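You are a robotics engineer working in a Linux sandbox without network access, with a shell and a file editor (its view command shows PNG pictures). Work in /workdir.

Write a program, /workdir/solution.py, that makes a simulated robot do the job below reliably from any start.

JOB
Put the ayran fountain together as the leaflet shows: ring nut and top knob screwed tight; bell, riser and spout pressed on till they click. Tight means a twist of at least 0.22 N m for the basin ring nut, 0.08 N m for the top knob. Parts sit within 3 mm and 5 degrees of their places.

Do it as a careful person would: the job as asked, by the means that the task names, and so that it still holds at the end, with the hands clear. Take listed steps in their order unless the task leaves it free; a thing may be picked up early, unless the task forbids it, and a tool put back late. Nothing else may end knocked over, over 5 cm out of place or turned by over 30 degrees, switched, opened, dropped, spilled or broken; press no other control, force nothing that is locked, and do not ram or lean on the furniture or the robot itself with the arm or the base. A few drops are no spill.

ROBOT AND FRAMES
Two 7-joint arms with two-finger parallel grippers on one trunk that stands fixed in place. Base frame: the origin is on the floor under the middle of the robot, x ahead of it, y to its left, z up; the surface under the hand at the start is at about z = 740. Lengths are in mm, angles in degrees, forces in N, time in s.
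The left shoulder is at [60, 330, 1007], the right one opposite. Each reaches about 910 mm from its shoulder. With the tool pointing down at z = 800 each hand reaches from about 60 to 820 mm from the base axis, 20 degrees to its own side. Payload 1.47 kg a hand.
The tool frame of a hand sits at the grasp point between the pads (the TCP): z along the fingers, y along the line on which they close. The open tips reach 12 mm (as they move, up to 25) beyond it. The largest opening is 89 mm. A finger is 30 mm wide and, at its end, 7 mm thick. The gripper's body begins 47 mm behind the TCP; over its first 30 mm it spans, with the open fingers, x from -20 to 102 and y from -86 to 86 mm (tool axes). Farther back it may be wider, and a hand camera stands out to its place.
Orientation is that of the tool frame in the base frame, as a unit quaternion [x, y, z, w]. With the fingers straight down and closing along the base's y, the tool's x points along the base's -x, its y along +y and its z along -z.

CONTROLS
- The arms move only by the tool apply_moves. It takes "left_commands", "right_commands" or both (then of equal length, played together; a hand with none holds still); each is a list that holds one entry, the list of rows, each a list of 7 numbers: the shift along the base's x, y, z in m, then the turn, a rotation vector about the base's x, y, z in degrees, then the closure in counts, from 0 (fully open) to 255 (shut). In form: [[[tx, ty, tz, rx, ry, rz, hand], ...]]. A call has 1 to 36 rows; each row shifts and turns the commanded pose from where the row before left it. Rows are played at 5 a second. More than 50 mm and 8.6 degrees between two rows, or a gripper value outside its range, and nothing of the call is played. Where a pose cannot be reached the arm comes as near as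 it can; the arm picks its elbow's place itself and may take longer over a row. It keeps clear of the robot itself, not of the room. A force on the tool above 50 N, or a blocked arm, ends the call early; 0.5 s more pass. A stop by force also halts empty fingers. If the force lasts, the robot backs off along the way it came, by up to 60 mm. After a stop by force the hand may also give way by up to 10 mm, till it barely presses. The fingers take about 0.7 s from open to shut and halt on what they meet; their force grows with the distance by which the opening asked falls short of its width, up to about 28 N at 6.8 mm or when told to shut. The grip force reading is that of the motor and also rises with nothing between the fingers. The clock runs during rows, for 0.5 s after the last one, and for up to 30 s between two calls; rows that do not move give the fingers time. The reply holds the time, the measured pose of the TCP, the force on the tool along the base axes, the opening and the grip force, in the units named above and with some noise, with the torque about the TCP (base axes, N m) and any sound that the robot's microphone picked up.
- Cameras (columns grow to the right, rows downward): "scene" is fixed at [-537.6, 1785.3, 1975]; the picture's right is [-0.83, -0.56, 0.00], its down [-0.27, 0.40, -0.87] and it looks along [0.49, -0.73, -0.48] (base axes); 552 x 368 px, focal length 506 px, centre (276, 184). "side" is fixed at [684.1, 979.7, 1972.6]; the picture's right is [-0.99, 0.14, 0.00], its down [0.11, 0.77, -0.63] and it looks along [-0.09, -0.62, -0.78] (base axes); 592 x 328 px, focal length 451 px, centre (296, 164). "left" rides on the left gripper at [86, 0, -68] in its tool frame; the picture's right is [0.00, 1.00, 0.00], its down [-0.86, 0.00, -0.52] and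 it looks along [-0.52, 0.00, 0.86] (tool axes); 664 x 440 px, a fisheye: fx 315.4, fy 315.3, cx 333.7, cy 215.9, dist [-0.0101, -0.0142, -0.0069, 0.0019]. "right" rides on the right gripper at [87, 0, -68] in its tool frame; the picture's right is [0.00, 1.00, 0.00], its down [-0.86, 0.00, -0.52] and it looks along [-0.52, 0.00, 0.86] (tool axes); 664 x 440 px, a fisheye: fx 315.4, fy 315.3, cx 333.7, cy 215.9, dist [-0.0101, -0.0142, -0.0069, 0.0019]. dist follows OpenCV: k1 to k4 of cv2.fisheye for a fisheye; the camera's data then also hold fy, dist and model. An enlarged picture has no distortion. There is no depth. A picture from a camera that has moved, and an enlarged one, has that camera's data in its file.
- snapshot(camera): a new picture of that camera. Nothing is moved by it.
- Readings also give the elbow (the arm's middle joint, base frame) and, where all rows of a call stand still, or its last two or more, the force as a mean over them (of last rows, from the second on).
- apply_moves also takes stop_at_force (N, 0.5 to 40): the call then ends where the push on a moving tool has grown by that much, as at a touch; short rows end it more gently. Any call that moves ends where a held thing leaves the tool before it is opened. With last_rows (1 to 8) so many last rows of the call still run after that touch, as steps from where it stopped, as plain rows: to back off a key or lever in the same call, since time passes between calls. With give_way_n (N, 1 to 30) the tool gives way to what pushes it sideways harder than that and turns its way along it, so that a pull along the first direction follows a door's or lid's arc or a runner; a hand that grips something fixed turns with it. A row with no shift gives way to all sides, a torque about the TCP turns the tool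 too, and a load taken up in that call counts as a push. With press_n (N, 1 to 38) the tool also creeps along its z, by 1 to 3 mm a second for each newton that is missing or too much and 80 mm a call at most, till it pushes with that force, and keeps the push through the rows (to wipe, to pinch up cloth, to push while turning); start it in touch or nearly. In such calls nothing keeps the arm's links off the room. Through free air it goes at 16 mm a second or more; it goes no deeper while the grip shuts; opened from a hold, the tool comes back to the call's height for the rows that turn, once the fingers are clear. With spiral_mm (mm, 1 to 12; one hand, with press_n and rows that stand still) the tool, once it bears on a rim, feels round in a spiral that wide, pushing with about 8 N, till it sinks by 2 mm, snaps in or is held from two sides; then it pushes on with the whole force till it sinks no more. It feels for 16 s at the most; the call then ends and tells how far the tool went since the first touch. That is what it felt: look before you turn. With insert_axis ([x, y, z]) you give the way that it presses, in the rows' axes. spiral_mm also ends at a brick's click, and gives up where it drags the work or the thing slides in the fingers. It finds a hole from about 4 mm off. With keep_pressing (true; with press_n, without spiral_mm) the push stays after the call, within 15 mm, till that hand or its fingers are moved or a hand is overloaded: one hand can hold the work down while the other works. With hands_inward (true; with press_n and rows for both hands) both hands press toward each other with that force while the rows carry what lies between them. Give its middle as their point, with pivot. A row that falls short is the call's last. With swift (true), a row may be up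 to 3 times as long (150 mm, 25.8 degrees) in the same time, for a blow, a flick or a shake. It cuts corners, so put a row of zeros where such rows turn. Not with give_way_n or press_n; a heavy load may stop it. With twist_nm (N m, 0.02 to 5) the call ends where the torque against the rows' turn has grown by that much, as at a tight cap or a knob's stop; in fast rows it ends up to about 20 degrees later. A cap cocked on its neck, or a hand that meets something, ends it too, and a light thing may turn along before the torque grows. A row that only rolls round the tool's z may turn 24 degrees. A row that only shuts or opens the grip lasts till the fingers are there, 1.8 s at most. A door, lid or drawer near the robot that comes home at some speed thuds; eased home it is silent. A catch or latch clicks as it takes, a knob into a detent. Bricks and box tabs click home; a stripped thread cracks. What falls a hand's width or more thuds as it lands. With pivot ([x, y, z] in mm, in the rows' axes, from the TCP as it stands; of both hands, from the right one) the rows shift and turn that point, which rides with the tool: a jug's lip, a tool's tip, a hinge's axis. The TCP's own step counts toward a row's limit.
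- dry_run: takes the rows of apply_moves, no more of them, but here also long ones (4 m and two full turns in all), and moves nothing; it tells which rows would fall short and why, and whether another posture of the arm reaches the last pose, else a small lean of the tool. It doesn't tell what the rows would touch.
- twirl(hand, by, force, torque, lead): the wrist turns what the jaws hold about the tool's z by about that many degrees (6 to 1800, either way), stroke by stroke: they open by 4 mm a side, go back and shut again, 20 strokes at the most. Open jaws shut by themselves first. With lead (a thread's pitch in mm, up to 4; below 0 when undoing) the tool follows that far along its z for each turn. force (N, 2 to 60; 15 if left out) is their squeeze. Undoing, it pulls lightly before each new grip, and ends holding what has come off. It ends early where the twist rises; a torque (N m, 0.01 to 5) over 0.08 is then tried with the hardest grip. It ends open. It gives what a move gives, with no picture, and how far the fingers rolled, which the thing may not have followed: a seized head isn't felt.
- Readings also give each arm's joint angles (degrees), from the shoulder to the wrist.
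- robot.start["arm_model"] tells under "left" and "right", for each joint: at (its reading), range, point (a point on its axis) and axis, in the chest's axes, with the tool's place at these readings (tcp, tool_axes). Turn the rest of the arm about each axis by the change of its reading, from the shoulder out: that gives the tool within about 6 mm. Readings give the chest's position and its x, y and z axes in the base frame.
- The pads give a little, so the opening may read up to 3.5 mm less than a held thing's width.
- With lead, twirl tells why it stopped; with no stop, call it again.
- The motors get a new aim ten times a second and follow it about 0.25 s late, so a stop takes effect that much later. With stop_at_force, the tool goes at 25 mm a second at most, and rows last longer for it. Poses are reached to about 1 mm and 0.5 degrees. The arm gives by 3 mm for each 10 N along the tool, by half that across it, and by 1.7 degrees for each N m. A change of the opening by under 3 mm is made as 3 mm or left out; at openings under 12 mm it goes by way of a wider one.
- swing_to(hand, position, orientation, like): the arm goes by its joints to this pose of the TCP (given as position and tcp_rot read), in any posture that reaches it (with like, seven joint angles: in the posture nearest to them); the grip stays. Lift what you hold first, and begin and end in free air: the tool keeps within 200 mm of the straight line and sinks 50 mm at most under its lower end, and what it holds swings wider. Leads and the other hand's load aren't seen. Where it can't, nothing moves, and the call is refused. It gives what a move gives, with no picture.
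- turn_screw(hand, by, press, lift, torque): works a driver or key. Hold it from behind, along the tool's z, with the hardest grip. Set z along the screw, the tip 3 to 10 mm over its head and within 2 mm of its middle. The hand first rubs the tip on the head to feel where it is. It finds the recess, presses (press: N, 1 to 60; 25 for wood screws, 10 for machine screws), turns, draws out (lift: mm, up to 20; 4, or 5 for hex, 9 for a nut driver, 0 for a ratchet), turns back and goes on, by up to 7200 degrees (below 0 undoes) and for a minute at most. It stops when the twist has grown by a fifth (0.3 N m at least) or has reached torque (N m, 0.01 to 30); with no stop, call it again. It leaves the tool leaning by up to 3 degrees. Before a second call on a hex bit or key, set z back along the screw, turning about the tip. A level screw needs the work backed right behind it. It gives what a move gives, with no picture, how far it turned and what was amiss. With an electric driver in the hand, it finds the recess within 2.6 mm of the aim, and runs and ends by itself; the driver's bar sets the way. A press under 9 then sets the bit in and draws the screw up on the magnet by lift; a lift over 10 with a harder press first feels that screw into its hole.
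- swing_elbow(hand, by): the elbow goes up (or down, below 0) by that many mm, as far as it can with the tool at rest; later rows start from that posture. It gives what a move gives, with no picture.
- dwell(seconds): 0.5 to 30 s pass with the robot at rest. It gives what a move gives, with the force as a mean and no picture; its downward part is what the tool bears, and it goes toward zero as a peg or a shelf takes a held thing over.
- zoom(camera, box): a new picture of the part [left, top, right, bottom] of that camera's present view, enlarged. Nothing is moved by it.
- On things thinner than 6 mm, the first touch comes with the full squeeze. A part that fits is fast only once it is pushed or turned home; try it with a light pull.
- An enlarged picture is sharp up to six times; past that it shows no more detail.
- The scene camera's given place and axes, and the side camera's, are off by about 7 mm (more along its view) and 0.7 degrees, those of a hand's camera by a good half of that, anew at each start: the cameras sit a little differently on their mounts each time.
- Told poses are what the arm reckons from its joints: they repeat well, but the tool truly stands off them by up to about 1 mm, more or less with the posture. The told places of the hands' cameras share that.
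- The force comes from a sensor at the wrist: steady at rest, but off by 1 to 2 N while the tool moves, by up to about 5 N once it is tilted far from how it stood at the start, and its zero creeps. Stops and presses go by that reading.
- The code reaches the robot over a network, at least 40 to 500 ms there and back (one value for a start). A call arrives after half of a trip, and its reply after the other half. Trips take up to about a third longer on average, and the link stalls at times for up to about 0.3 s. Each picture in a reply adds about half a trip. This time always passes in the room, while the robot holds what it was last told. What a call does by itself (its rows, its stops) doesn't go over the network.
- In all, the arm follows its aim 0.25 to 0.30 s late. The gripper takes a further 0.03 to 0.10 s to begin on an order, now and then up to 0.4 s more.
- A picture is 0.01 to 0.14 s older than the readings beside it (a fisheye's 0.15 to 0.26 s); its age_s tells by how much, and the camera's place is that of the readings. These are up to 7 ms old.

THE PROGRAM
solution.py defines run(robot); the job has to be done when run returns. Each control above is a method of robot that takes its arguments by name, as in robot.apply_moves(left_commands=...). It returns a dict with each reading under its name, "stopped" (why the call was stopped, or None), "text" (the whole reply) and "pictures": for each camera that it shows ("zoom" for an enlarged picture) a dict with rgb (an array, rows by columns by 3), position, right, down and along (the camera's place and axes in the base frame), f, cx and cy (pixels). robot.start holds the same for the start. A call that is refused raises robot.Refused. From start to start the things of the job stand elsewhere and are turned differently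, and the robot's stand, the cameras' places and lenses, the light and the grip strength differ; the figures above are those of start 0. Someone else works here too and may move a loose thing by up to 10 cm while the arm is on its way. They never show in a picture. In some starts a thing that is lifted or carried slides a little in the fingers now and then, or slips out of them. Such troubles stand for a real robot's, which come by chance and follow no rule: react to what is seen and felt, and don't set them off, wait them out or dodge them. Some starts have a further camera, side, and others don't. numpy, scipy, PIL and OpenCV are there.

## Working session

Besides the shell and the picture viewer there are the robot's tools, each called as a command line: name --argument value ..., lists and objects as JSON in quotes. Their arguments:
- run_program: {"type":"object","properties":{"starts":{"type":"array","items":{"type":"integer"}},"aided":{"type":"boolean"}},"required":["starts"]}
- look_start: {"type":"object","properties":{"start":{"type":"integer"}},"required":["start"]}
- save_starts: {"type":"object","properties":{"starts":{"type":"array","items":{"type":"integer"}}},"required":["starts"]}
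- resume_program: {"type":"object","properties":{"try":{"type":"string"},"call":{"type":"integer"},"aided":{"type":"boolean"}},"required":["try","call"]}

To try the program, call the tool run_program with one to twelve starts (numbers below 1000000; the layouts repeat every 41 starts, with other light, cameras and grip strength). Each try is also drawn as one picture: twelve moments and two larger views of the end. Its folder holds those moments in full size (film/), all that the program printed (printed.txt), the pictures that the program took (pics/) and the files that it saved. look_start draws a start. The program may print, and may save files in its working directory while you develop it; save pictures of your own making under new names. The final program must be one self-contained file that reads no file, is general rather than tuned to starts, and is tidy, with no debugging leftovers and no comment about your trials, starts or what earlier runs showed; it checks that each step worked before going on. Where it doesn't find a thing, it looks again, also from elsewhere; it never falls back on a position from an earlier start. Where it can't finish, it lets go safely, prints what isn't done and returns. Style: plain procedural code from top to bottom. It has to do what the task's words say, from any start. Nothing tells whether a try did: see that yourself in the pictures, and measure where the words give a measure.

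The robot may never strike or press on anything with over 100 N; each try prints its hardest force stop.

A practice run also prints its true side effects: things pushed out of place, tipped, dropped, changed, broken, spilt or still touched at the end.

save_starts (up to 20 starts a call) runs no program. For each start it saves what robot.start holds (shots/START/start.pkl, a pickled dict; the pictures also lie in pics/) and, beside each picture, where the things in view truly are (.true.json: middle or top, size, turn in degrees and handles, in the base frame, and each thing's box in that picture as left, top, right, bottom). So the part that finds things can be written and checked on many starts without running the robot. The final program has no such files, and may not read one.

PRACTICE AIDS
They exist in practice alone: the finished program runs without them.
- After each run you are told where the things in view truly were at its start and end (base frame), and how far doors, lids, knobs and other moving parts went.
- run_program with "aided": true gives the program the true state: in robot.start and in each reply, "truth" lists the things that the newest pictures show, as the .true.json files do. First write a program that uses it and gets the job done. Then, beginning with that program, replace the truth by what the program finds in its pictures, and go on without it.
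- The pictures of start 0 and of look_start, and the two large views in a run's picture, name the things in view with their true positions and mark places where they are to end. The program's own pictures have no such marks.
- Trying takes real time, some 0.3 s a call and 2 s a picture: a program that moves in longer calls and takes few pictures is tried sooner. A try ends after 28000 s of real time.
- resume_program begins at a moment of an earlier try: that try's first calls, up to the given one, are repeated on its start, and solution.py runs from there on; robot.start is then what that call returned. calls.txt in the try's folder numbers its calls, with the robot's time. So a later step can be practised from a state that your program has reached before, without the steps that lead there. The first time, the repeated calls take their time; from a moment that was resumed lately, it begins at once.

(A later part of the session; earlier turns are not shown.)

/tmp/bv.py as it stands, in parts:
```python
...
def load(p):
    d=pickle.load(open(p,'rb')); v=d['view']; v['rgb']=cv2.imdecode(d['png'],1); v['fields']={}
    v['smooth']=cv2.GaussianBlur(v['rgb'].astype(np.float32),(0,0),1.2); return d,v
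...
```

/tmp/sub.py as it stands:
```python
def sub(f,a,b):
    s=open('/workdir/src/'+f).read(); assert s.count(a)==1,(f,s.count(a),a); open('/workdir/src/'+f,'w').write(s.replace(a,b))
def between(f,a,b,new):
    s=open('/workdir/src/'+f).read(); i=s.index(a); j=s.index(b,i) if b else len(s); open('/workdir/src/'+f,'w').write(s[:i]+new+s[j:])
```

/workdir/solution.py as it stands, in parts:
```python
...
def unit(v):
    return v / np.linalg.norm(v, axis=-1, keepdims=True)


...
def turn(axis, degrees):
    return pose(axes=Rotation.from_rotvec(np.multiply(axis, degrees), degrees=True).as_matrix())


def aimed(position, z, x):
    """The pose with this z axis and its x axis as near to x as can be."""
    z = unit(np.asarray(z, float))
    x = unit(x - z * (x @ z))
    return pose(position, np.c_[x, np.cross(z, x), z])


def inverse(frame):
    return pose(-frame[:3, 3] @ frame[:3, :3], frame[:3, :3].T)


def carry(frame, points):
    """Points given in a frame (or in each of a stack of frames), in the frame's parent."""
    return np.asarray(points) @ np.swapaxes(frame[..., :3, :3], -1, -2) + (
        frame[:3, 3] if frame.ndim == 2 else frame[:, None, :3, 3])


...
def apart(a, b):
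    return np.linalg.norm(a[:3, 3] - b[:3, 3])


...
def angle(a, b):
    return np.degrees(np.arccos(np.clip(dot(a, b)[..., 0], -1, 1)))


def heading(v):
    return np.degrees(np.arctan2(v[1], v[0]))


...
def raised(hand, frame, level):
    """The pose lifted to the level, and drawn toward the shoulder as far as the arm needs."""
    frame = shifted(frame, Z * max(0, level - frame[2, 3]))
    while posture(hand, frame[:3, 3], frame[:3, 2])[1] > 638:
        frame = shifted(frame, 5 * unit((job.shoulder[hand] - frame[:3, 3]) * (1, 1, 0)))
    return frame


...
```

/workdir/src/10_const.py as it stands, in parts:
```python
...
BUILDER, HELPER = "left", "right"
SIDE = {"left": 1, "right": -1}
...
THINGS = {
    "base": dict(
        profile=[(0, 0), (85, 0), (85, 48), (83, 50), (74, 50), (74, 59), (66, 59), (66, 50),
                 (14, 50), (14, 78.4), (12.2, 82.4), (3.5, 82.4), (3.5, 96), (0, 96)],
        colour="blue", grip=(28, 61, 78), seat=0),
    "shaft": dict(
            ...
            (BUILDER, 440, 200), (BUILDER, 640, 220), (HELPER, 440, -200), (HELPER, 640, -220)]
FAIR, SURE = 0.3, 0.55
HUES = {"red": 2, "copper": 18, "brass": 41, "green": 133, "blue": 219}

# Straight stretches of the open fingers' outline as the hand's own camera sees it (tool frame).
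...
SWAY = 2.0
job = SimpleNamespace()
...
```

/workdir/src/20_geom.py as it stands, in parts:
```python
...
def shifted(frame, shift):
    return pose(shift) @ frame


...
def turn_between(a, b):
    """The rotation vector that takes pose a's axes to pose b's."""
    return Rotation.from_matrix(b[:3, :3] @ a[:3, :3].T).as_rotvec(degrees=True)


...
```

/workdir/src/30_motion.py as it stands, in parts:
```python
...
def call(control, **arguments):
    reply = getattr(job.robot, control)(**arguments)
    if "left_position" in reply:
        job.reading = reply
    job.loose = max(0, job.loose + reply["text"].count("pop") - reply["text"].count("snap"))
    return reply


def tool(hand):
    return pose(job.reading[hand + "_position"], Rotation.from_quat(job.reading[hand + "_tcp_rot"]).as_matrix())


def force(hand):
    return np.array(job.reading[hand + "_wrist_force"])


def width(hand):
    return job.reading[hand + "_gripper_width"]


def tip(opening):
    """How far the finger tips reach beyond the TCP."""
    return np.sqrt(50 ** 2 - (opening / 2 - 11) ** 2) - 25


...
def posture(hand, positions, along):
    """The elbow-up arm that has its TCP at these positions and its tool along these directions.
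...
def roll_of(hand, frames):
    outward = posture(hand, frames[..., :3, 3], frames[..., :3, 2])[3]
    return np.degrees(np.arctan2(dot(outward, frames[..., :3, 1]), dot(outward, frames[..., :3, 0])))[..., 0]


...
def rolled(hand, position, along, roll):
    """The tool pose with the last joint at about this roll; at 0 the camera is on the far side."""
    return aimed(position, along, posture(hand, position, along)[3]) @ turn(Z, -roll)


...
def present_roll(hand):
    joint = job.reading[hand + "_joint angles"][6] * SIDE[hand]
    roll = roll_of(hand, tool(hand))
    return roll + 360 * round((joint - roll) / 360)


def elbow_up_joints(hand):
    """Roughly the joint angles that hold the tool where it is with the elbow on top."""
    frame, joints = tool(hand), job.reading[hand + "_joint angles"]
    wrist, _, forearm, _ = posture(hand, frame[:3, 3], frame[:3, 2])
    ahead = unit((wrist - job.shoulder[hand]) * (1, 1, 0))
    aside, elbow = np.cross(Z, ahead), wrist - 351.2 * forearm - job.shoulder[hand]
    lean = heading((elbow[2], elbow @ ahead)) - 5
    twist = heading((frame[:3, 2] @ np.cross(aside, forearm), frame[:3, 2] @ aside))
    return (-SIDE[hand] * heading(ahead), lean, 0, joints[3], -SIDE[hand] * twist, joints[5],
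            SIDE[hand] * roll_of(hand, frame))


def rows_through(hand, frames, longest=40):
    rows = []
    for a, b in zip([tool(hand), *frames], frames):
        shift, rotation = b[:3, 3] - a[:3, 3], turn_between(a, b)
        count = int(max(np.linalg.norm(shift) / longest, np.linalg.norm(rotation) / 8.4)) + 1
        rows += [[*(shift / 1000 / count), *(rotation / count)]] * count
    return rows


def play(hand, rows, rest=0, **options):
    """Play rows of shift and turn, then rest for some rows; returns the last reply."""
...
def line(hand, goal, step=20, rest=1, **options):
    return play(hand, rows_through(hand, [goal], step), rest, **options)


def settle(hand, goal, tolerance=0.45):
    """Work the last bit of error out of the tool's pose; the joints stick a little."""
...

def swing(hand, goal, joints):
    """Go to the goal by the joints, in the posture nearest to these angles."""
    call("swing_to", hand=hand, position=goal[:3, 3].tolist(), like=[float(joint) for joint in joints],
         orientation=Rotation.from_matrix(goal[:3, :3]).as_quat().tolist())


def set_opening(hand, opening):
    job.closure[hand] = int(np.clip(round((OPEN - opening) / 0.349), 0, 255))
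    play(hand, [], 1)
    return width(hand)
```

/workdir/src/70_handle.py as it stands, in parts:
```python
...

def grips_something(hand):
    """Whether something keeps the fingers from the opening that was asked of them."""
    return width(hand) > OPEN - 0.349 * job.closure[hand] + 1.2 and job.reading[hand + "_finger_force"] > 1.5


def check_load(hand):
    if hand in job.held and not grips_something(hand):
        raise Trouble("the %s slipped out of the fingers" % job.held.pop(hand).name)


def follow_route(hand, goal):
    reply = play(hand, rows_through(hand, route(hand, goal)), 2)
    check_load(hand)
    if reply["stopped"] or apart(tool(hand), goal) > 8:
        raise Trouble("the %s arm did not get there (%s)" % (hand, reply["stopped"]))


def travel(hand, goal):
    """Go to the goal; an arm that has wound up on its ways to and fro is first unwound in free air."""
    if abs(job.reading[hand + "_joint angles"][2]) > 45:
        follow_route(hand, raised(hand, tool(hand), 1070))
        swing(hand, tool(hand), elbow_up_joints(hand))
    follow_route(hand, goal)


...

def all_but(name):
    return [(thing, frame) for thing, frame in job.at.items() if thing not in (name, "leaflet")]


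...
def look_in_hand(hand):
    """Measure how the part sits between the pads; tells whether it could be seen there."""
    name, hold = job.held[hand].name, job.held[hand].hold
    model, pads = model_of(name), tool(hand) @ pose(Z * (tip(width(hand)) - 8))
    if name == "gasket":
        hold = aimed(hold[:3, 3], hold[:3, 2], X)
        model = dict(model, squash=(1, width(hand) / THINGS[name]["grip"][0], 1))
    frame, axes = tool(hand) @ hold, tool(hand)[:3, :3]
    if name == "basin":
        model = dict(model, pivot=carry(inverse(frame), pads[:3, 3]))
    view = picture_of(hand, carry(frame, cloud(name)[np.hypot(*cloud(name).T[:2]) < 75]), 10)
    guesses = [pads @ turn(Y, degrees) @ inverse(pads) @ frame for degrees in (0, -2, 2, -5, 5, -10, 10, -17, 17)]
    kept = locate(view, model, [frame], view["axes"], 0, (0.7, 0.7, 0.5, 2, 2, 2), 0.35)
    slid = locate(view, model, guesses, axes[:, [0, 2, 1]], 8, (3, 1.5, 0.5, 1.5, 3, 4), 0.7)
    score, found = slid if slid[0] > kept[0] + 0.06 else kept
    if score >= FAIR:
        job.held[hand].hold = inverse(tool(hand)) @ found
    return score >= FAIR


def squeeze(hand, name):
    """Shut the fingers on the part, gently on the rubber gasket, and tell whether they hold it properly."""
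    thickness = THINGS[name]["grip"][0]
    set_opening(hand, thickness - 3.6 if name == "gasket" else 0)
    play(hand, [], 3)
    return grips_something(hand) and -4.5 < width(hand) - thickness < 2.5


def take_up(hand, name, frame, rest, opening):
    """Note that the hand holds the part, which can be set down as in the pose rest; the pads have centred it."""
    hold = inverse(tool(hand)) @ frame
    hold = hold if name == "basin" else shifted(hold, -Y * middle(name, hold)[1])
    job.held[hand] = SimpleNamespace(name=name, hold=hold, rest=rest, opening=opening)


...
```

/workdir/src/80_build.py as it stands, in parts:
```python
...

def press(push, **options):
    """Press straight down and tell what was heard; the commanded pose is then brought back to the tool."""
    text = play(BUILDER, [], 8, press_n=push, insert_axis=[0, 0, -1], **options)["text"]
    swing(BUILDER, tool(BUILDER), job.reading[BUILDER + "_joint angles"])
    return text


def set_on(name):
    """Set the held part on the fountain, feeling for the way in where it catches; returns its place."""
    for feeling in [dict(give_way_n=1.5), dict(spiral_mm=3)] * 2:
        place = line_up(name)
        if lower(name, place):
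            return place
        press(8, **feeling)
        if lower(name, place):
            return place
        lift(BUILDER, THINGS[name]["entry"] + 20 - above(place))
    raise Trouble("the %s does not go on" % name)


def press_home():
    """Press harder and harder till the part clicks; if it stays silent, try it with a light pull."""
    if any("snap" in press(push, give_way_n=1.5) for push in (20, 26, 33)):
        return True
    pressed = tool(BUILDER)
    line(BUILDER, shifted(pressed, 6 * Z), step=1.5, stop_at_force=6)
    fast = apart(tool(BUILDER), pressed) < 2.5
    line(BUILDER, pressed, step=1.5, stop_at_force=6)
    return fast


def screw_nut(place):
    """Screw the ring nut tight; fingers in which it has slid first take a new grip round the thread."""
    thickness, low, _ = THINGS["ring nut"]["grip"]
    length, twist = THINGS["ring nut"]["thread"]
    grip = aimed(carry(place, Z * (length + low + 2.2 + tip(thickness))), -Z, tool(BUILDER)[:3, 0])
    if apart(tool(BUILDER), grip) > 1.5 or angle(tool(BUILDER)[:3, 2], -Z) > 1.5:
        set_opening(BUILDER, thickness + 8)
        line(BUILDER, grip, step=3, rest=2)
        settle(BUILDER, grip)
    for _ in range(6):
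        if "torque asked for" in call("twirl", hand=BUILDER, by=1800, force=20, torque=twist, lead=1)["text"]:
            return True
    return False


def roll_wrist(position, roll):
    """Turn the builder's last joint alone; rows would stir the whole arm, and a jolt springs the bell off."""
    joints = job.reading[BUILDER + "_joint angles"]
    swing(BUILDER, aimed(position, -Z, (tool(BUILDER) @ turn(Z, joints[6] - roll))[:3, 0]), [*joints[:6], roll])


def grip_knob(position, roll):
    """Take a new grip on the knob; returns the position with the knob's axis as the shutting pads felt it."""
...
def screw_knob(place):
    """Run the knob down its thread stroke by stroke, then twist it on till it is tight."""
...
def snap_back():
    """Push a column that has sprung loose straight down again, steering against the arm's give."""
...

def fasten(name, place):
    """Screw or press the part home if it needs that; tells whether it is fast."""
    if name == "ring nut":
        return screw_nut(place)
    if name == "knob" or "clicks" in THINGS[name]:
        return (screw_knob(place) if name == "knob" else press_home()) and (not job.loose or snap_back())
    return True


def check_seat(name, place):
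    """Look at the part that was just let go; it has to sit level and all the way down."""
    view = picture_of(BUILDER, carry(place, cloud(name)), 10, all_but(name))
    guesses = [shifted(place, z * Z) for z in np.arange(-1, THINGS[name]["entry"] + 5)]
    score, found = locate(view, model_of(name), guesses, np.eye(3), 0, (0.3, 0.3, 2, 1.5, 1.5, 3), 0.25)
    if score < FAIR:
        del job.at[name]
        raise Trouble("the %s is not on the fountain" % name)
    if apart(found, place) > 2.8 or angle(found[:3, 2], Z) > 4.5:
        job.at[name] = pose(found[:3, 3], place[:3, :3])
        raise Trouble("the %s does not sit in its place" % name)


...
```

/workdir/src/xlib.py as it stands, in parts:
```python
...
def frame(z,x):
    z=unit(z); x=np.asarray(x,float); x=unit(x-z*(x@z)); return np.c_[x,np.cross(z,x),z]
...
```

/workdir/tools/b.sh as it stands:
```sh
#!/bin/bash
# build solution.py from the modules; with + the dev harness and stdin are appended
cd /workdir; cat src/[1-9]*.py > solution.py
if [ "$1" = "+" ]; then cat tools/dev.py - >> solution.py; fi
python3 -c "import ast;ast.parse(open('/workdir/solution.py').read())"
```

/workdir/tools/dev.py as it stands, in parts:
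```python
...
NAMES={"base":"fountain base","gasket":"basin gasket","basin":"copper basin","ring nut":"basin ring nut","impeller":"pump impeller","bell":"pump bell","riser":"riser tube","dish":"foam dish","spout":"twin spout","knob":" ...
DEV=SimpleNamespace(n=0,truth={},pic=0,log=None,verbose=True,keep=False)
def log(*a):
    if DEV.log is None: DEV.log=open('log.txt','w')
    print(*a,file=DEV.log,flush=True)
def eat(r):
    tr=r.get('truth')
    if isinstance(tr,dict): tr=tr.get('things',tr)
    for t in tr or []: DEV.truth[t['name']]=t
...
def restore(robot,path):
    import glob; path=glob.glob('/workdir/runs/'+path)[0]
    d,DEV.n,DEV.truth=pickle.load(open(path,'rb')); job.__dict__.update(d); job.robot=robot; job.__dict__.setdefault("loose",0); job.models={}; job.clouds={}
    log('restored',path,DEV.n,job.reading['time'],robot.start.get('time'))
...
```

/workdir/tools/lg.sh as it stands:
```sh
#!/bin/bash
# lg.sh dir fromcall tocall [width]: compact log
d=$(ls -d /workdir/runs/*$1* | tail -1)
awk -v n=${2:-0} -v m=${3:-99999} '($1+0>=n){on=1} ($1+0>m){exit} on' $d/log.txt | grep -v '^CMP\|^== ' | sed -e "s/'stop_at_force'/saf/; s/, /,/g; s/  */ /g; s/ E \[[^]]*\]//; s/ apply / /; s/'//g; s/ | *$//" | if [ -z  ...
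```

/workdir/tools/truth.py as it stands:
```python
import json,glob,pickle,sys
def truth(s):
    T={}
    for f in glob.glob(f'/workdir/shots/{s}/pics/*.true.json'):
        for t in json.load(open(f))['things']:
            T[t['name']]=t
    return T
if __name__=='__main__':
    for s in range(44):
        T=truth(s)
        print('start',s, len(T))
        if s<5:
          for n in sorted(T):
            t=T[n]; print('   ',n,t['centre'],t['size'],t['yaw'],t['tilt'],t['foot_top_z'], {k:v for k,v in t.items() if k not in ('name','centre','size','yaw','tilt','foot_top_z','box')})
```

```bash
cd /workdir
cat > /tmp/e2.py <<'E'
exec(open('/tmp/sub.py').read())
between('80_build.py','def grip_knob(','def screw_knob(','''def grip_knob(position, roll):
    """Take a new grip on the knob; returns the position with the knob's axis as the shutting pads felt it."""
    thickness, aim = THINGS["knob"]["grip"][0], position
    set_opening(BUILDER, thickness + 11)
    for _ in range(6):
        roll_wrist(aim, roll)
        error = (position - tool(BUILDER)[:3, 3]) * (1, 1, 0)
        if np.linalg.norm(error) < 0.3:
            break
        aim = aim + 0.6 * error
    call("dwell", seconds=0.8)
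    idle, across = force(BUILDER), tool(BUILDER)[:3, 1]
    set_opening(BUILDER, thickness)
    set_opening(BUILDER, 0)
    call("dwell", seconds=0.8)
    return position + across * (((force(BUILDER) - idle) / SWAY - error) @ across)


''')
between('80_build.py','def snap_back(','def fasten(','''def snap_back():
    """Raise a column that has sprung loose and push it straight home, steering against the arm's give."""
    start, idle = tool(BUILDER), force(BUILDER)
    line(BUILDER, shifted(start, 6 * Z), step=1.5, rest=2)
    for _ in range(40):
        push = force(BUILDER) - idle
        if not job.loose or push[2] > 36:
            break
        sideways = 0.7 * ((start - tool(BUILDER))[:3, 3] + push / SWAY)[:2]
        play(BUILDER, [[*sideways / 1000, -0.0015, *0.5 * turn_between(tool(BUILDER), start)]], 3)
    swing(BUILDER, tool(BUILDER), job.reading[BUILDER + "_joint angles"])


''')
E
python3 /tmp/e2.py
tools/b.sh + <<'E'
def rel():
    eat(job.robot.snapshot(camera='scene')); DEV.n+=1
    k,s,b=(DEV.truth[NAMES[n]] for n in('knob','spout','bell')); log('REL loose',job.loose,k['centre'],k['tilt'],s['centre'],b['centre'],b['foot_top_z'])
def mkloose(p):
    for t in range(4):
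        grip_knob(p,0)
        for i in range(10):
            play(BUILDER,[[0,0.0005,0,0,0,0]],2)
            if job.loose: break
        if t%2==0: roll_wrist(p,0)
        set_opening(BUILDER,34); rel()
        if job.loose: return
def run(robot):
    restore(robot,'029_start0/cp_on_*.pkl')
    call("dwell",seconds=0.5)
    p=np.array([654.45,128.45,983.5])
    for i in range(2):
        grip_knob(p,150); roll_wrist(p-0.8*Z,-150)
    log('TEST closing offsets')
    for dy in (0.5,0.9):
        grip_knob(p+[0,dy,0],0)
    set_opening(BUILDER,34); rel()
    log('TEST A'); mkloose(p)
    grip_knob(p,0); line(BUILDER,shifted(tool(BUILDER),3.5*Z),step=1.5,rest=2); set_opening(BUILDER,34); rel()
    log('TEST B')
    if not job.loose: mkloose(p)
    grip_knob(p,0); snap_back(); set_opening(BUILDER,34); rel()
    log('TEST pull'); grip_knob(p,0); line(BUILDER,shifted(tool(BUILDER),5*Z),step=1.5,rest=2); rel()
E
```

```text
(no output)
```

resume_program --try "029_start0" --call 375 --aided true

```text
start 0: the program ran to its end; ended at 1132 s after 109 calls; force stops 0; side effects: af finial is still touched; picture: runs/040_start0/film.png
truly, at the start (base frame, mm): fountain base middle [687.0, 117.0, 788.0], turned 91.0 degrees; basin gasket middle [430.0, -79.0, 744.0], turned -171.0 degrees; copper basin middle [588.0, 370.0, 770.0], turned -16.0 degrees; pump impeller middle [331.0, 254.0, 749.0], turned -152.0 degrees; foam dish middle [613.0, -281.0, 756.0], turned 1.0 degrees; basin ring nut middle [446.0, 58.0, 748.0], turned 100.0 degrees; pump bell middle [564.0, -170.0, 770.0], turned -60.0 degrees; riser tube middle [579.0, -55.0, 753.0], turned 21.0 degrees; twin spout middle [830.0, -232.0, 754.0], turned 92.0 degrees; top knob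 middle [538.0, -386.0, 751.0], turned 99.0 degrees; tube stand middle [655.0, -125.0, 751.0], turned -90.0 degrees
truly, at the end (base frame, mm): fountain base middle [654.0, 129.0, 788.0], turned 86.0 degrees; copper basin middle [654.0, 128.0, 829.0], turned -52.0 degrees; foam dish middle [655.0, 128.0, 900.0], turned 86.0 degrees; pump bell middle [654.0, 129.0, 833.0], turned -80.0 degrees; twin spout middle [654.0, 129.0, 944.0], turned 100.0 degrees; top knob middle [654.0, 129.0, 970.0], turned 27.0 degrees; leaflet middle [954.0, 60.0, 873.0], turned -93.0 degrees; tube stand middle [655.0, -125.0, 751.0], turned -90.0 degrees
```

```bash
cd /workdir; tools/lg.sh 040_start0 0 999 170 | awk '/TEST/{on=1} on' | grep -v "dwell" | sed 's/{to: [^}]*}//; s/ T \[[^]]*\]//; s/ t[0-9]* / /; s/\[65/[/; s/ g [0-9.]*//' | cut -c1-110
```

```text
TEST closing offsets
396 l 1 [4.2,128.4,982.7] F [-0.6,-0.2,-0.3] w 33.6
397 swing l  [4.3,128.8,983.6] F [-0.5,0.1,-0.3] w 33.6
399 l 1 [4.3,128.9,983.5] F [-0.5,-0.3,-0.3] w 22.9
400 l 1 [4.3,128.8,983.5] F [-0.5,0.0,-0.1] w 22.9
402 l 1 [4.3,128.9,983.5] F [-0.4,0.1,-0.3] w 33.6
403 swing l  [4.3,128.9,983.5] F [-0.3,-0.1,-0.3] w 33.6
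404 swing l  [4.4,129.8,983.5] F [-0.4,0.0,-0.6] w 33.6
405 swing l  [4.3,128.7,983.7] F [-0.6,0.1,-0.4] w 33.6
406 swing l  [5.2,129.8,983.5] F [-0.8,0.0,-0.4] w 33.6
407 swing l  [3.8,129.8,983.8] F [-0.7,-0.2,-0.3] w 33.6
408 swing l  [4.2,128.7,983.2] F [-0.6,-0.2,-0.3] w 33.6
410 l 1 [4.2,128.7,983.5] F [-0.7,-0.6,-0.1] w 22.9
411 l 1 [4.2,128.6,983.5] F [-0.6,-0.3,-0.1] w 22.9
413 l 1 [4.2,128.7,983.5] F [-0.5,-0.1,0.0] w 33.6
REL loose 0 [4.0,129.0,970.0] 0 [654.0,129.0,944.0] [654.0,129.0,833.0] [802.0,863.0]
TEST A
415 l 1 [4.2,128.7,983.5] F [-0.5,-0.2,0.0] w 33.6
416 swing l  [4.2,128.7,983.5] F [-0.4,-0.1,0.0] w 33.6
417 swing l  [4.7,127.9,983.5] F [-0.5,-0.3,-0.3] w 33.6
418 swing l  [4.3,129.0,983.6] F [-0.7,0.0,0.2] w 33.6
419 swing l  [4.7,128.3,983.1] F [-0.6,0.1,-0.2] w 33.6
421 l 1 [4.9,128.4,983.2] F [-0.5,0.6,-0.1] w 22.9
422 l 1 [4.9,128.5,983.2] F [-0.3,0.6,-0.1] w 22.9
424 l 3 [4.7,128.7,983.2] F [0.0,-0.3,-0.2] w 22.9
425 l 3 [4.6,128.8,983.4] F [1.3,-1.6,-0.3] w 22.9
426 l 3 [4.6,128.8,983.4] F [1.4,-1.7,-0.1] w 22.9
427 l 3 [4.8,129.0,983.4] F [0.4,-2.3,-0.1] w 22.9
428 l 3 [4.4,129.9,983.0] F [0.7,-2.2,-0.2] w 22.9
429 l 3 [4.5,130.0,983.0] F [0.3,-2.5,-0.2] w 22.9
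430 l 3 [4.5,130.0,983.0] F [0.3,-2.5,-0.1] w 22.9
431 l 3 [4.6,132.2,983.2] F [-0.4,-1.4,-0.1] w 22.5 | heard: pop
432 swing l  [3.8,127.8,983.1] F [0.1,1.1,-0.1] w 22.5
433 l 1 [4.1,128.8,983.3] F [-0.1,0.0,0.0] w 33.6
REL loose 1 [4.0,128.0,970.0] 0 [654.0,128.0,943.0] [654.0,128.0,832.0] [802.0,863.0]
435 l 1 [4.0,128.7,983.4] F [-0.1,0.0,0.0] w 33.6
436 swing l  [4.0,128.8,983.4] F [0.2,-0.1,-0.2] w 33.6
437 swing l  [4.9,127.8,983.4] F [-0.2,-0.1,-0.4] w 33.6
438 swing l  [4.0,128.7,983.3] F [-0.4,0.0,-0.1] w 33.6
439 swing l  [4.0,128.6,983.2] F [-0.2,-0.6,-0.2] w 33.6
440 swing l  [4.7,127.8,983.3] F [-0.3,0.0,-0.1] w 33.6
441 swing l  [5.1,129.5,983.2] F [-0.6,-0.1,-0.1] w 33.6
443 l 1 [4.9,128.7,983.4] F [-0.8,-0.8,-0.3] w 22.9
444 l 1 [4.9,128.6,983.4] F [-0.9,-0.6,-0.3] w 22.5
446 l 5 [5.0,128.9,985.4] F [-0.3,-0.5,-3.7] w 22.5
447 l 1 [5.3,128.8,987.5] F [-0.3,-0.6,-0.3] w 33.6
REL loose 1 [4.0,128.0,972.0] 0 [654.0,128.0,945.0] [654.0,128.0,834.0] [804.0,865.0]
TEST B
449 l 1 [5.2,128.8,987.2] F [-0.5,-0.5,-0.3] w 33.6
450 swing l  [4.1,128.2,983.8] F [-0.6,-0.3,-0.2] w 33.6
451 swing l  [4.1,128.4,983.7] F [-0.7,-0.2,-0.3] w 33.6
452 swing l  [5.3,129.0,983.7] F [-0.5,0.2,-0.2] w 33.6
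453 swing l  [4.1,128.1,983.6] F [-0.7,-0.1,-0.2] w 33.6
454 swing l  [4.2,128.3,983.6] F [-0.7,-0.3,-0.1] w 33.6
456 l 1 [4.2,128.3,983.7] F [-0.6,-0.1,-0.3] w 22.9
457 l 1 [4.2,128.3,983.7] F [-0.6,0.0,-0.2] w 22.5
>> snap_back call 458
459 l 7 [4.0,128.4,988.3] F [-0.6,-0.1,-4.0] w 22.5
460 l 4 [4.2,128.5,987.0] F [-0.6,-0.4,-3.7] w 22.5
461 l 4 [4.1,128.6,985.8] F [-0.7,0.0,-3.4] w 22.5
462 l 4 [4.6,128.1,983.6] F [-0.9,0.0,-3.9] w 22.5
463 l 4 [4.6,128.2,983.5] F [-0.7,0.1,-1.4] w 22.5
464 l 4 [4.3,128.8,983.6] F [-0.1,-0.4,1.6] w 22.5
465 l 4 [4.4,128.6,983.6] F [-0.4,-0.4,4.2] w 22.5
466 l 4 [4.1,128.3,983.6] F [-0.6,0.2,5.2] w 22.5
467 l 4 [4.9,128.2,983.4] F [-1.2,0.3,8.0] w 22.5
468 l 4 [4.7,128.4,983.4] F [-0.4,-0.4,8.7] w 22.5
469 l 4 [4.3,128.2,983.2] F [-0.2,0.3,10.7] w 22.5
470 l 4 [4.7,128.3,983.2] F [-0.6,-0.3,12.0] w 22.5
471 l 4 [4.6,127.4,983.2] F [-0.7,0.1,14.3] w 22.5
472 l 4 [4.6,128.2,983.0] F [-0.8,-0.1,15.6] w 22.5
473 l 4 [4.5,128.6,981.8] F [-0.6,0.0,15.4] w 22.5 | heard: snap
474 swing l  [4.4,128.7,981.9] F [-0.3,-0.2,0.8] w 22.5
475 l 1 [4.4,128.7,981.8] F [-0.6,0.0,0.0] w 34.4
REL loose 0 [4.0,129.0,970.0] 0 [654.0,129.0,944.0] [654.0,129.0,833.0] [802.0,863.0]
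TEST pull
477 l 1 [4.4,128.7,981.9] F [-0.8,-0.1,-0.2] w 34.4
478 swing l  [4.4,128.7,983.7] F [-0.7,0.1,0.1] w 34.4
480 l 1 [4.4,128.7,983.6] F [-0.7,-0.1,-0.1] w 22.5
481 l 1 [4.4,128.7,983.7] F [-0.8,-0.1,0.2] w 22.5
483 l 6 [4.3,128.7,983.7] F [-0.4,-0.4,-9.7] w 22.5
REL loose 0 [4.0,129.0,970.0] 0 [654.0,129.0,944.0] [654.0,129.0,833.0] [803.0,864.0]
```

```bash
cd /workdir
for s in 42 49; do n=$(grep -n '^!!' runs/037_start$s/log.txt | head -1 | cut -d: -f1); head -$n runs/037_start$s/log.txt | grep -E "^[0-9]+ t[0-9]+ (apply|swing) " | awk '{print}' | sed -E "s/ F \[.* J / J /; s/\{[^}]*\}//; s/, /,/g; s/  +/ /g" | awk -v h=$( [ $s = 42 ] && echo r || echo r) '1' | tail -60 | grep -v " 1 \[\| 3 \[" | tail -14 | cut -c1-120; grep '^!!' runs/037_start$s/log.txt | head -1 | cut -c1-250; done; for s in 42 46 49 65 71; do for h in l r; do echo -n "$s $h swings: "; grep -E "^[0-9]+ t[0-9]+ (apply|swing) $h" runs/037_start$s/log.txt | sed -E 's/.* J \[[^,]*, [^,]*, ([^,]*),.*/\1/' | awk '{a=int($1/10)*10; if(a!=p) printf "%d ",a; p=a}' | cut -c1-230; echo; done; done
```

```text
224 t633 apply l 4 [412.3,-162.0,804.2] J [51,37,4,93,-3,50,-4] E [194,160,1211] | 
225 t635 apply l 7 [412.8,-162.3,776.0] J [51,39,4,94,-4,47,-4] E [200,152,1200] | 
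228 t640 apply l 6 [412.4,-161.2,820.9] J [51,35,5,93,-4,52,-4] E [191,164,1217] | 
229 t645 apply l 21 [594.5,166.1,1014.2] J [25,16,-10,89,3,75,-5] E [184,282,1273] | 
232 t649 apply l 6 [641.4,148.7,1000.7] J [26,28,-13,74,6,78,-6] E [229,259,1242] | 
233 t651 apply l 7 [642.0,147.8,979.6] J [27,29,-13,76,6,76,-7] E [231,256,1239] | 
239 t664 apply l 23 [642.2,148.4,920.2] J [26,30,-12,84,6,67,-7] E [237,254,1234] | stopped in row 23 (left hand): TOUCH
241 t668 apply l 8 [642.2,148.3,984.6] J [26,29,-12,76,6,77,-7] E [232,258,1239] | 
243 t674 apply l 19 [300.5,389.6,1080.2] J [11,-48,-15,135,-11,91,14] E [-116,378,1242] | 
245 t682 apply r 24 [455.6,89.7,827.6] J [-88,-46,123,98,43,61,47] E [97,-99,1191] | 
248 t685 apply r 4 [457.3,89.4,795.3] J [-90,-48,126,99,45,57,46] E [103,-92,1181] | 
249 t688 apply r 7 [456.4,88.8,767.5] J [-91,-51,128,99,47,55,45] E [105,-83,1168] | 
252 t693 apply r 6 [456.2,88.5,813.4] J [-88,-47,124,99,44,59,47] E [97,-95,1186] | 
253 t697 apply r 13 [456.7,88.6,1069.2] J [-91,-35,114,71,31,92,56] E [112,-146,1235] | 
!! hand_over Refused it found no way there; nothing moved
65 t135 apply r 22 [749.1,-283.8,836.7] J [-15,48,28,77,-27,52,18] E [306,-371,1170] | 
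68 t137 apply r 4 [755.2,-284.6,805.5] J [-15,51,27,76,-28,49,18] E [315,-372,1154] | 
69 t139 apply r 7 [759.1,-284.9,778.0] J [-13,54,26,74,-29,47,19] E [324,-370,1138] | 
72 t144 apply r 6 [759.4,-284.1,823.0] J [-14,51,28,73,-28,52,18] E [316,-371,1154] | 
73 t151 apply r 31 [379.7,198.8,818.7] J [35,40,33,94,-38,53,85] E [225,-179,1204] | 
75 t152 apply r 2 [380.1,198.2,807.8] J [35,41,33,94,-38,52,85] E [229,-178,1200] | 
76 t155 apply r 12 [381.1,199.3,778.0] J [35,44,32,94,-41,49,87] E [238,-171,1185] | stopped in row 12 (right hand): TOU
78 t159 apply r 8 [370.2,199.2,842.3] J [34,37,35,94,-36,55,84] E [219,-187,1214] | 
79 t165 apply r 26 [299.8,-389.9,1080.1] J [-8,-45,-3,135,-3,90,3] E [-110,-309,1250] | 
81 t171 apply l 22 [530.8,-2.0,824.7] J [169,-46,-122,99,-44,61,32] E [296,329,1189] | 
84 t174 apply l 4 [530.2,-1.9,792.5] J [169,-51,-122,99,-50,59,35] E [309,333,1170] | 
85 t176 apply l 7 [531.1,-2.5,764.4] J [171,-54,-125,98,-52,58,36] E [318,328,1156] | 
88 t180 apply l 6 [530.4,-2.3,809.3] J [168,-50,-120,98,-49,62,35] E [306,334,1175] | 
89 t183 apply l 13 [530.4,-2.3,1070.3] J [172,-38,-109,70,-36,95,25] E [258,309,1228] | 
!! set_on Refused it found no way there; nothing moved
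42 l swings: -10 -30 -40 -10 -20 -10 -20 0 -10 0 -30 -20 -30 -10 0 -10 10 0 -10 0 -10 

42 r swings: 10 20 0 40 50 0 20 10 120 110 

46 l swings: -10 0 40 30 40 20 130 120 0 -10 -20 -30 -20 -90 0 -10 -30 -20 -90 0 -10 -30 -20 -90 0 -10 -30 -20 -90 0 -10 -30 

46 r swings: -10 -20 -30 -10 0 20 0 -10 -30 -40 -10 -20 -30 -10 -20 0 -10 -20 0 -10 0 -10 0 10 0 

49 l swings: -20 10 0 -30 -120 -100 

49 r swings: -40 0 10 20 0 10 20 30 0 

65 l swings: -40 0 10 20 0 20 10 40 30 40 30 40 20 10 20 30 20 30 40 30 40 10 0 -10 -30 -10 -50 -40 0 10 30 10 0 10 0 -10 -20 -100 0 -20 -50 0 -20 -40 0 -20 -50 0 -20 -50 0 -20 -50 0 

65 r swings: -10 0 10 0 10 30 40 0 20 10 20 50 0 -10 -30 -40 -10 0 -10 20 10 70 90 110 70 40 0 -10 0 -10 -20 -40 -10 0 -10 -20 -30 0 -10 -20 0 10 0 -10 -20 0 10 0 -10 0 10 0 -10 0 

71 l swings: 10 20 10 20 10 20 10 20 10 20 10 20 10 20 10 20 10 20 0 10 0 -10 0 -10 -20 -10 -20 -30 -20 -30 -10 10 0 -30 -20 -10 0 -10 -20 -60 -70 0 10 0 10 0 10 0 

71 r swings: -10 0 10 0 10 0 10 0 20 0 10 0 10 30 20 30 10 20 0 10 30 40 10 20 10 50 40 50 0 -20 0 30 0 30 10 20 0 -10 0 20 0 40 0 
```

```bash
cd /workdir; cat > /tmp/e3.py <<'E'
exec(open('/tmp/sub.py').read())
sub('30_motion.py','''    job.loose = max(0, job.loose + reply["text"].count("pop") - reply["text"].count("snap"))
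''','''    heard = reply["text"].partition("heard:")[2].partition("\\n")[0]
    job.loose = max(0, job.loose + heard.count("pop") - heard.count("snap"))
''')
between('30_motion.py','def elbow_up_joints(','def rows_through(','''def elbow_up_joints(hand, frame):
    """Roughly the joint angles that hold the tool at this pose with the elbow on top."""
    wrist, _, forearm, _ = posture(hand, frame[:3, 3], frame[:3, 2])
    ahead = unit((wrist - job.shoulder[hand]) * (1, 1, 0))
    aside, elbow = np.cross(Z, ahead), wrist - 351.2 * forearm - job.shoulder[hand]
    lean = heading((elbow[2], elbow @ ahead)) - 5
    twist = heading((frame[:3, 2] @ np.cross(aside, forearm), frame[:3, 2] @ aside))
    return (-SIDE[hand] * heading(ahead), lean, 0, angle(unit(elbow), forearm), -SIDE[hand] * twist,
            angle(forearm, frame[:3, 2]), SIDE[hand] * roll_of(hand, frame))


''')
sub('30_motion.py','''def width(hand):''','''def joints(hand):
    return job.reading[hand + "_joint angles"]


def width(hand):''')
sub('30_motion.py','''joint = job.reading[hand + "_joint angles"][6] * SIDE[hand]''','''joint = joints(hand)[6] * SIDE[hand]''')
sub('30_motion.py','''def swing(hand, goal, joints):''','''def swing(hand, goal, like):''')
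sub('30_motion.py','''[float(joint) for joint in joints]''','''[float(joint) for joint in like]''')
between('70_handle.py','def grips_something(','def check_load(','''def grips_something(hand):
    return width(hand) > 1.2 and job.reading[hand + "_finger_force"] > 1.5


''')
between('70_handle.py','def travel(','def all_but(','''def swing_over(hand, x, y):
    """Rise, and swing to this spot on the hand's own side with the arm in its plain posture."""
    goal = rolled(hand, np.array([x, y * SIDE[hand], 1080.0]), -Z, 0)
    if apart(tool(hand), goal) < 20:
        return
    if tool(hand)[2, 3] < 1055:
        follow_route(hand, raised(hand, tool(hand), 1070))
    try:
        swing(hand, goal, elbow_up_joints(hand, goal))
    except job.robot.Refused:
        follow_route(hand, goal)


def travel(hand, goal):
    """Go to the goal; rows that led the elbow forward over the shoulder would wind the arm up."""
    if joints(hand)[1] < -5 or abs(joints(hand)[2]) > 45:
        swing_over(hand, 580, 330)
    follow_route(hand, goal)


def park(hand):
    swing_over(hand, 300, 390)


''')
between('70_handle.py','def squeeze(','def take_up(','''def squeeze(hand, name):
    """Shut the fingers on the part, gently on the rubber gasket, and tell whether they hold it properly."""
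    thickness = THINGS[name]["grip"][0]
    for opening in (thickness - 3.6, thickness - 6.8) if name == "gasket" else (0,):
        set_opening(hand, opening)
        if play(hand, [], 3)[hand + "_finger_force"] > 2.5:
            break
    return grips_something(hand) and -(7 if name == "gasket" else 4.5) < width(hand) - thickness < 2.5


''')
sub('70_handle.py','''for degrees in (0, -2, 2, -5, 5, -10, 10, -17, 17)]''','''for degrees in SWIVELS]''')
sub('70_handle.py','''axes[:, [0, 2, 1]], 8, (3''','''axes[:, [0, 2, 1]], 14, (3''')
sub('10_const.py','FAIR, SURE = 0.3, 0.55\n','''FAIR, SURE = 0.3, 0.55
SWIVELS = (0, -2, 2, -5, 5, -9, 9, -13, 13, -17, 17, -22, 22, -27, 27, -32, 32)
''')
between('80_build.py','def press(push','def set_on(','''def relax():
    """Bring the commanded pose, which a push has led deeper, back to the tool."""
    swing(BUILDER, tool(BUILDER), joints(BUILDER))


def press(push, **options):
    play(BUILDER, [], 8, press_n=push, insert_axis=[0, 0, -1], **options)
    relax()


''')
between('80_build.py','def press_home(','def screw_nut(','''def snap_back():
    """Try a column that may be loose with a light pull; if it comes along, push it straight home."""
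    start, idle = tool(BUILDER), force(BUILDER)
    line(BUILDER, shifted(start, 7 * Z), step=1, rest=2, stop_at_force=6.5)
    if apart(tool(BUILDER), start) < 2:
        job.loose = 0
    for _ in range(45):
        push = force(BUILDER) - idle
        if not job.loose or push[2] > 36:
            break
        sideways = 0.7 * ((start - tool(BUILDER))[:3, 3] + push / SWAY)[:2]
        play(BUILDER, [[*sideways / 1000, -0.0015, *0.5 * turn_between(tool(BUILDER), start)]], 3)
    relax()


def grip_stud(place):
    """The spout would slide through the pads, so the fingers go up to its stud and press on its top."""
    set_opening(BUILDER, THINGS["spout"]["grip"][0] + 10)
    goal = aimed(carry(place, Z * (29.5 + tip(6))), -Z, tool(BUILDER)[:3, 0])
    line(BUILDER, goal, step=8, rest=2)
    settle(BUILDER, goal)
    set_opening(BUILDER, 0)


def press_home():
    """Press harder and harder till the part clicks."""
    job.loose += 1
    for push in (20, 26, 33):
        if job.loose:
            press(push, give_way_n=1.5)


''')
between('80_build.py','def roll_wrist(','def screw_knob(','''def roll_wrist(position, roll, swivel=0):
    """Turn the builder's last joint alone; rows would stir the whole arm, and a jolt springs the bell off."""
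    like = np.add([*joints(BUILDER)[:6], roll], (0, 0, swivel, 0, 0, 0, 0))
    swing(BUILDER, aimed(position, -Z, (tool(BUILDER) @ turn(Z, joints(BUILDER)[6] - roll))[:3, 0]), like)


def grip_knob(position, roll):
    """Take a new grip on the knob; returns the position with the knob's axis as the shutting pads felt it."""
    thickness = THINGS["knob"]["grip"][0]
    set_opening(BUILDER, thickness + 11)
    for swivel, tolerance in zip((0, 8, -8, 8, -8, 8, -8), np.arange(0.6, 1.5, 0.12)):
        roll_wrist(position, roll, swivel)
        along, across, _ = carry(inverse(tool(BUILDER)), position)
        if abs(along) + np.hypot(along, across) < tolerance:
            break
    call("dwell", seconds=0.8)
    idle, closing = force(BUILDER), tool(BUILDER)[:3, 1]
    set_opening(BUILDER, thickness)
    set_opening(BUILDER, 0)
    call("dwell", seconds=0.8)
    return position + closing * ((force(BUILDER) - idle) @ closing / SWAY - across)


''')
between('80_build.py','''def snap_back():
    """Raise a column''','def check_seat(','''def fasten(name, place):
    """Screw or press the part home if it needs that; tells whether it is fast."""
    if name == "ring nut":
        return screw_nut(place)
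    if name == "spout":
        grip_stud(place)
    if "clicks" in THINGS[name]:
        press_home()
    elif name != "knob":
        return True
    tight = name != "knob" or screw_knob(place)
    for _ in range(2):
        if job.loose:
            snap_back()
    return tight and not job.loose


''')
E
python3 /tmp/e3.py; tools/b.sh; python3 -m pyflakes solution.py; cat /tmp/bar.py | head -30; python3 - <<'E'
import pickle
s=pickle.load(open('/workdir/shots/0/start.pkl','rb')); print(s['arm_model']['left']['range'], [k for k in s])
E
```

```text
import sys,pickle,json,glob,time
sys.path.insert(0,'/workdir')
from solution import *
import solution as S
class R: start=pickle.load(open('/workdir/shots/0/start.pkl','rb'))
begin(R)
print(job.shoulder)
def barrier(axis,rolls=range(50,151,25)):
    fractions = np.array(list(product(np.linspace(0, 1, 5), repeat=3)))
    hand = np.vstack([low + fractions * (high - low) for low, high in hand_boxes(33)[[2,3,6,7,8,9,10,11,12]]])
    grip=axis+Z*243
    points = np.vstack([surroundings(job.at, ["spout"])] + [carry(rolled(BUILDER, grip, -Z, roll), hand) for roll in rolls])
    best=(-np.inf,None)
    for az,dip,roll in product(range(-200,-19,10),(0,10,20,30,40),range(-120,121,30)):
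        f=pose(axis)@turn(Z,az)
        along=f[:3,:3]@np.array([-np.cos(np.radians(dip)),0,-np.sin(np.radians(dip))])
        g=rolled(HELPER,carry(f,(31,-15,198))-tip(0)*along,along,roll)
        st=max(strain(HELPER,g),strain(HELPER,backed(g,80)))
        w=-25*st**2-0.02*abs(roll)
        if w<best[0]: continue
        gap=room(HELPER,g,0,points,0)
        w-=2*max(0,22-gap)
        if w>best[0]: best=(w,az,dip,roll,round(st,2),round(gap,1))
    return best
for x in []:
  for y in range(-150,420,90):
    axis=np.array([x,y,TABLE]); dl=np.linalg.norm((axis-job.shoulder['left'])[:2]); dr=np.linalg.norm((axis-job.shoulder['right'])[:2])
    if dl>660: continue
    job.at={n:seat(n,pose(axis)) for n in ['base']+ORDER[:-1]}
    t=time.time(); b=barrier(axis); print(x,y,round(dl),round(dr),np.round(b,2),round(time.time()-t,1))
[[-175.0, 175.0], [-116.0, 118.0], [-175.0, 175.0], [-3.0, 181.0], [-175.0, 175.0], [-95.0, 178.0], [-175.0, 175.0]] ['stopped', 'text', 'time', 'left_position', 'left_tcp_rot', 'left_wrist_force', 'left_ft_torque', 'left_gripper_width', 'left_finger_force', 'left_joint angles', 'left_elbow', 'right_position', 'right_tcp_rot', 'right_wrist_force', 'right_ft_torque', 'right_gripper_width', 'right_finger_force', 'right_joint angles', 'right_elbow', 'chest position', 'chest axes', 'pictures', 'arm_model']
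python3.13: No module named pyflakes
```

```bash
cd /workdir; ls -t /tmp/*.py | head -20; grep -l "is_handy" /tmp/*.py; cat $(grep -l "is_handy" $(ls -t /tmp/*.py) | xargs grep -l "shots" | head -1) | head -60
```

```text
/tmp/e3.py
/tmp/e2.py
/tmp/e1.py
/tmp/bar.py
/tmp/sub.py
/tmp/bfit2.py
/tmp/bt.py
/tmp/bfit.py
/tmp/bv.py
/tmp/s.py
/tmp/l2.py
/tmp/l.py
/tmp/c.py
/tmp/k2.py
/tmp/k.py
/tmp/r2.py
/tmp/t3.py
/tmp/t2.py
/tmp/r1.py
/tmp/t.py
```

```bash
cd /workdir; python3 - <<'E'
import json
for s in (0,1,33):
    t=json.load(open(f'shots/{s}/pics/000_scene.true.json')); t=t.get('things',t) if isinstance(t,dict) else t
    for x in t:
        if x['name'] in('riser tube','twin spout','top knob'): print(s,x)
E
cat tools/lay.py | head -30; ls runs/*/cp_lay_out* | head -30
```

```text
0 {'name': 'riser tube', 'centre': [579.0, -55.0, 753.0], 'size': [29.0, 29.0, 92.0], 'yaw': 21.0, 'tilt': 96, 'foot_top_z': [731.0, 775.0], 'box': [282, 184, 296, 196]}
0 {'name': 'twin spout', 'centre': [830.0, -232.0, 754.0], 'size': [90.0, 28.0, 36.0], 'yaw': 92.0, 'tilt': 90, 'foot_top_z': [740.0, 768.0], 'box': [261, 160, 272, 168]}
0 {'name': 'top knob', 'centre': [538.0, -386.0, 751.0], 'size': [23.0, 23.0, 28.0], 'yaw': 99.0, 'tilt': 90, 'foot_top_z': [740.0, 763.0]}
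1 {'name': 'riser tube', 'centre': [511.0, -63.0, 753.0], 'size': [29.0, 29.0, 92.0], 'yaw': 174.0, 'tilt': 96, 'foot_top_z': [731.0, 775.0], 'box': [313, 199, 343, 212]}
1 {'name': 'twin spout', 'centre': [437.0, 100.0, 754.0], 'size': [90.0, 28.0, 36.0], 'yaw': -117.0, 'tilt': 90, 'foot_top_z': [740.0, 768.0], 'box': [261, 210, 287, 228]}
1 {'name': 'top knob', 'centre': [829.0, -178.0, 751.0], 'size': [23.0, 23.0, 28.0], 'yaw': -32.0, 'tilt': 90, 'foot_top_z': [740.0, 763.0]}
33 {'name': 'riser tube', 'centre': [581.0, -143.0, 753.0], 'size': [29.0, 29.0, 92.0], 'yaw': -131.0, 'tilt': 96, 'foot_top_z': [731.0, 775.0], 'box': [266, 155, 281, 175]}
33 {'name': 'twin spout', 'centre': [781.0, -53.0, 754.0], 'size': [90.0, 28.0, 36.0], 'yaw': 8.0, 'tilt': 90, 'foot_top_z': [740.0, 768.0], 'box': [200, 184, 227, 196]}
33 {'name': 'top knob', 'centre': [414.0, 2.0, 751.0], 'size': [23.0, 23.0, 28.0], 'yaw': 117.0, 'tilt': 90, 'foot_top_z': [740.0, 763.0], 'box': [323, 192, 332, 201]}
import sys; sys.path.insert(0,'tools')
from truth import truth
import numpy as np, cv2
SH={'L':np.array([60,330]),'R':np.array([60,-330])}
col={'fountain base':(160,60,20),'basin gasket':(0,0,220),'copper basin':(30,90,190),'pump impeller':(0,150,0),'foam dish':(30,120,220),'basin ring nut':(0,0,0),'pump bell':(150,150,150),'riser tube':(200,0,200),'twin spout':(0,170,200),'top knob':(0,120,120),'tube stand':(90,90,90)}
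k=0.22
W=np.full((6*190,7*270,3),255,np.uint8)
for s in range(41):
    T=truth(s); ox,oy=(s%7)*270,(s//7)*190
    if 'tube stand' not in T: T.update({n:t for n,t in truth(s+41).items() if n=='tube stand'})
    px=lambda p:(int(ox+135-p[1]*k),int(oy+230-p[0]*k))
    cv2.rectangle(W,(ox,oy),(ox+269,oy+189),(200,200,200)); cv2.putText(W,str(s),(ox+3,oy+15),0,.5,(0,0,0))
    sub=W[oy:oy+190,ox:ox+270]
    for h in SH: cv2.circle(sub,(px(SH[h])[0]-ox,px(SH[h])[1]-oy),int(700*k),(180,220,180))
    far=[]
    for n,t in T.items():
        c=np.array(t['centre'][:2])
        if n in('riser tube','twin spout','top knob'): cv2.circle(W,px(c),int(t['size'][2 if n=='riser tube' else 0]/2*k),col[n],1 if n!='top knob' else -1)
        else: cv2.circle(W,px(c),int(t['size'][0]/2*k),col[n],-1)
        d={h:np.linalg.norm(c-SH[h]) for h in SH}
        if n=='fountain base': far.append(f"BASE L{d['L']:.0f} R{d['R']:.0f}")
        elif n!='tube stand' and min(d.values())>700: far.append(f"{n.split()[-1]} {min(d.values()):.0f}")
    print(s,', '.join(far))
cv2.imwrite('/tmp/lay.png',W)
runs/024_start0/cp_lay_out__27.pkl
runs/024_start17/cp_lay_out__33.pkl
runs/037_start42/cp_lay_out__36.pkl
runs/037_start46/cp_lay_out__148.pkl
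runs/037_start46/cp_lay_out__183.pkl
runs/037_start46/cp_lay_out__220.pkl
runs/037_start46/cp_lay_out__255.pkl
runs/037_start46/cp_lay_out__292.pkl
runs/037_start46/cp_lay_out__32.pkl
runs/037_start46/cp_lay_out__327.pkl
runs/037_start46/cp_lay_out__364.pkl
runs/037_start46/cp_lay_out__399.pkl
runs/037_start46/cp_lay_out__436.pkl
runs/037_start49/cp_lay_out__31.pkl
runs/037_start65/cp_lay_out__1038.pkl
runs/037_start65/cp_lay_out__1161.pkl
runs/037_start65/cp_lay_out__1292.pkl
runs/037_start65/cp_lay_out__220.pkl
runs/037_start65/cp_lay_out__279.pkl
runs/037_start65/cp_lay_out__34.pkl
runs/037_start65/cp_lay_out__648.pkl
runs/037_start65/cp_lay_out__773.pkl
runs/037_start65/cp_lay_out__86.pkl
runs/037_start65/cp_lay_out__907.pkl
runs/037_start71/cp_lay_out__104.pkl
runs/037_start71/cp_lay_out__141.pkl
runs/037_start71/cp_lay_out__178.pkl
runs/037_start71/cp_lay_out__215.pkl
runs/037_start71/cp_lay_out__254.pkl
runs/037_start71/cp_lay_out__30.pkl
```

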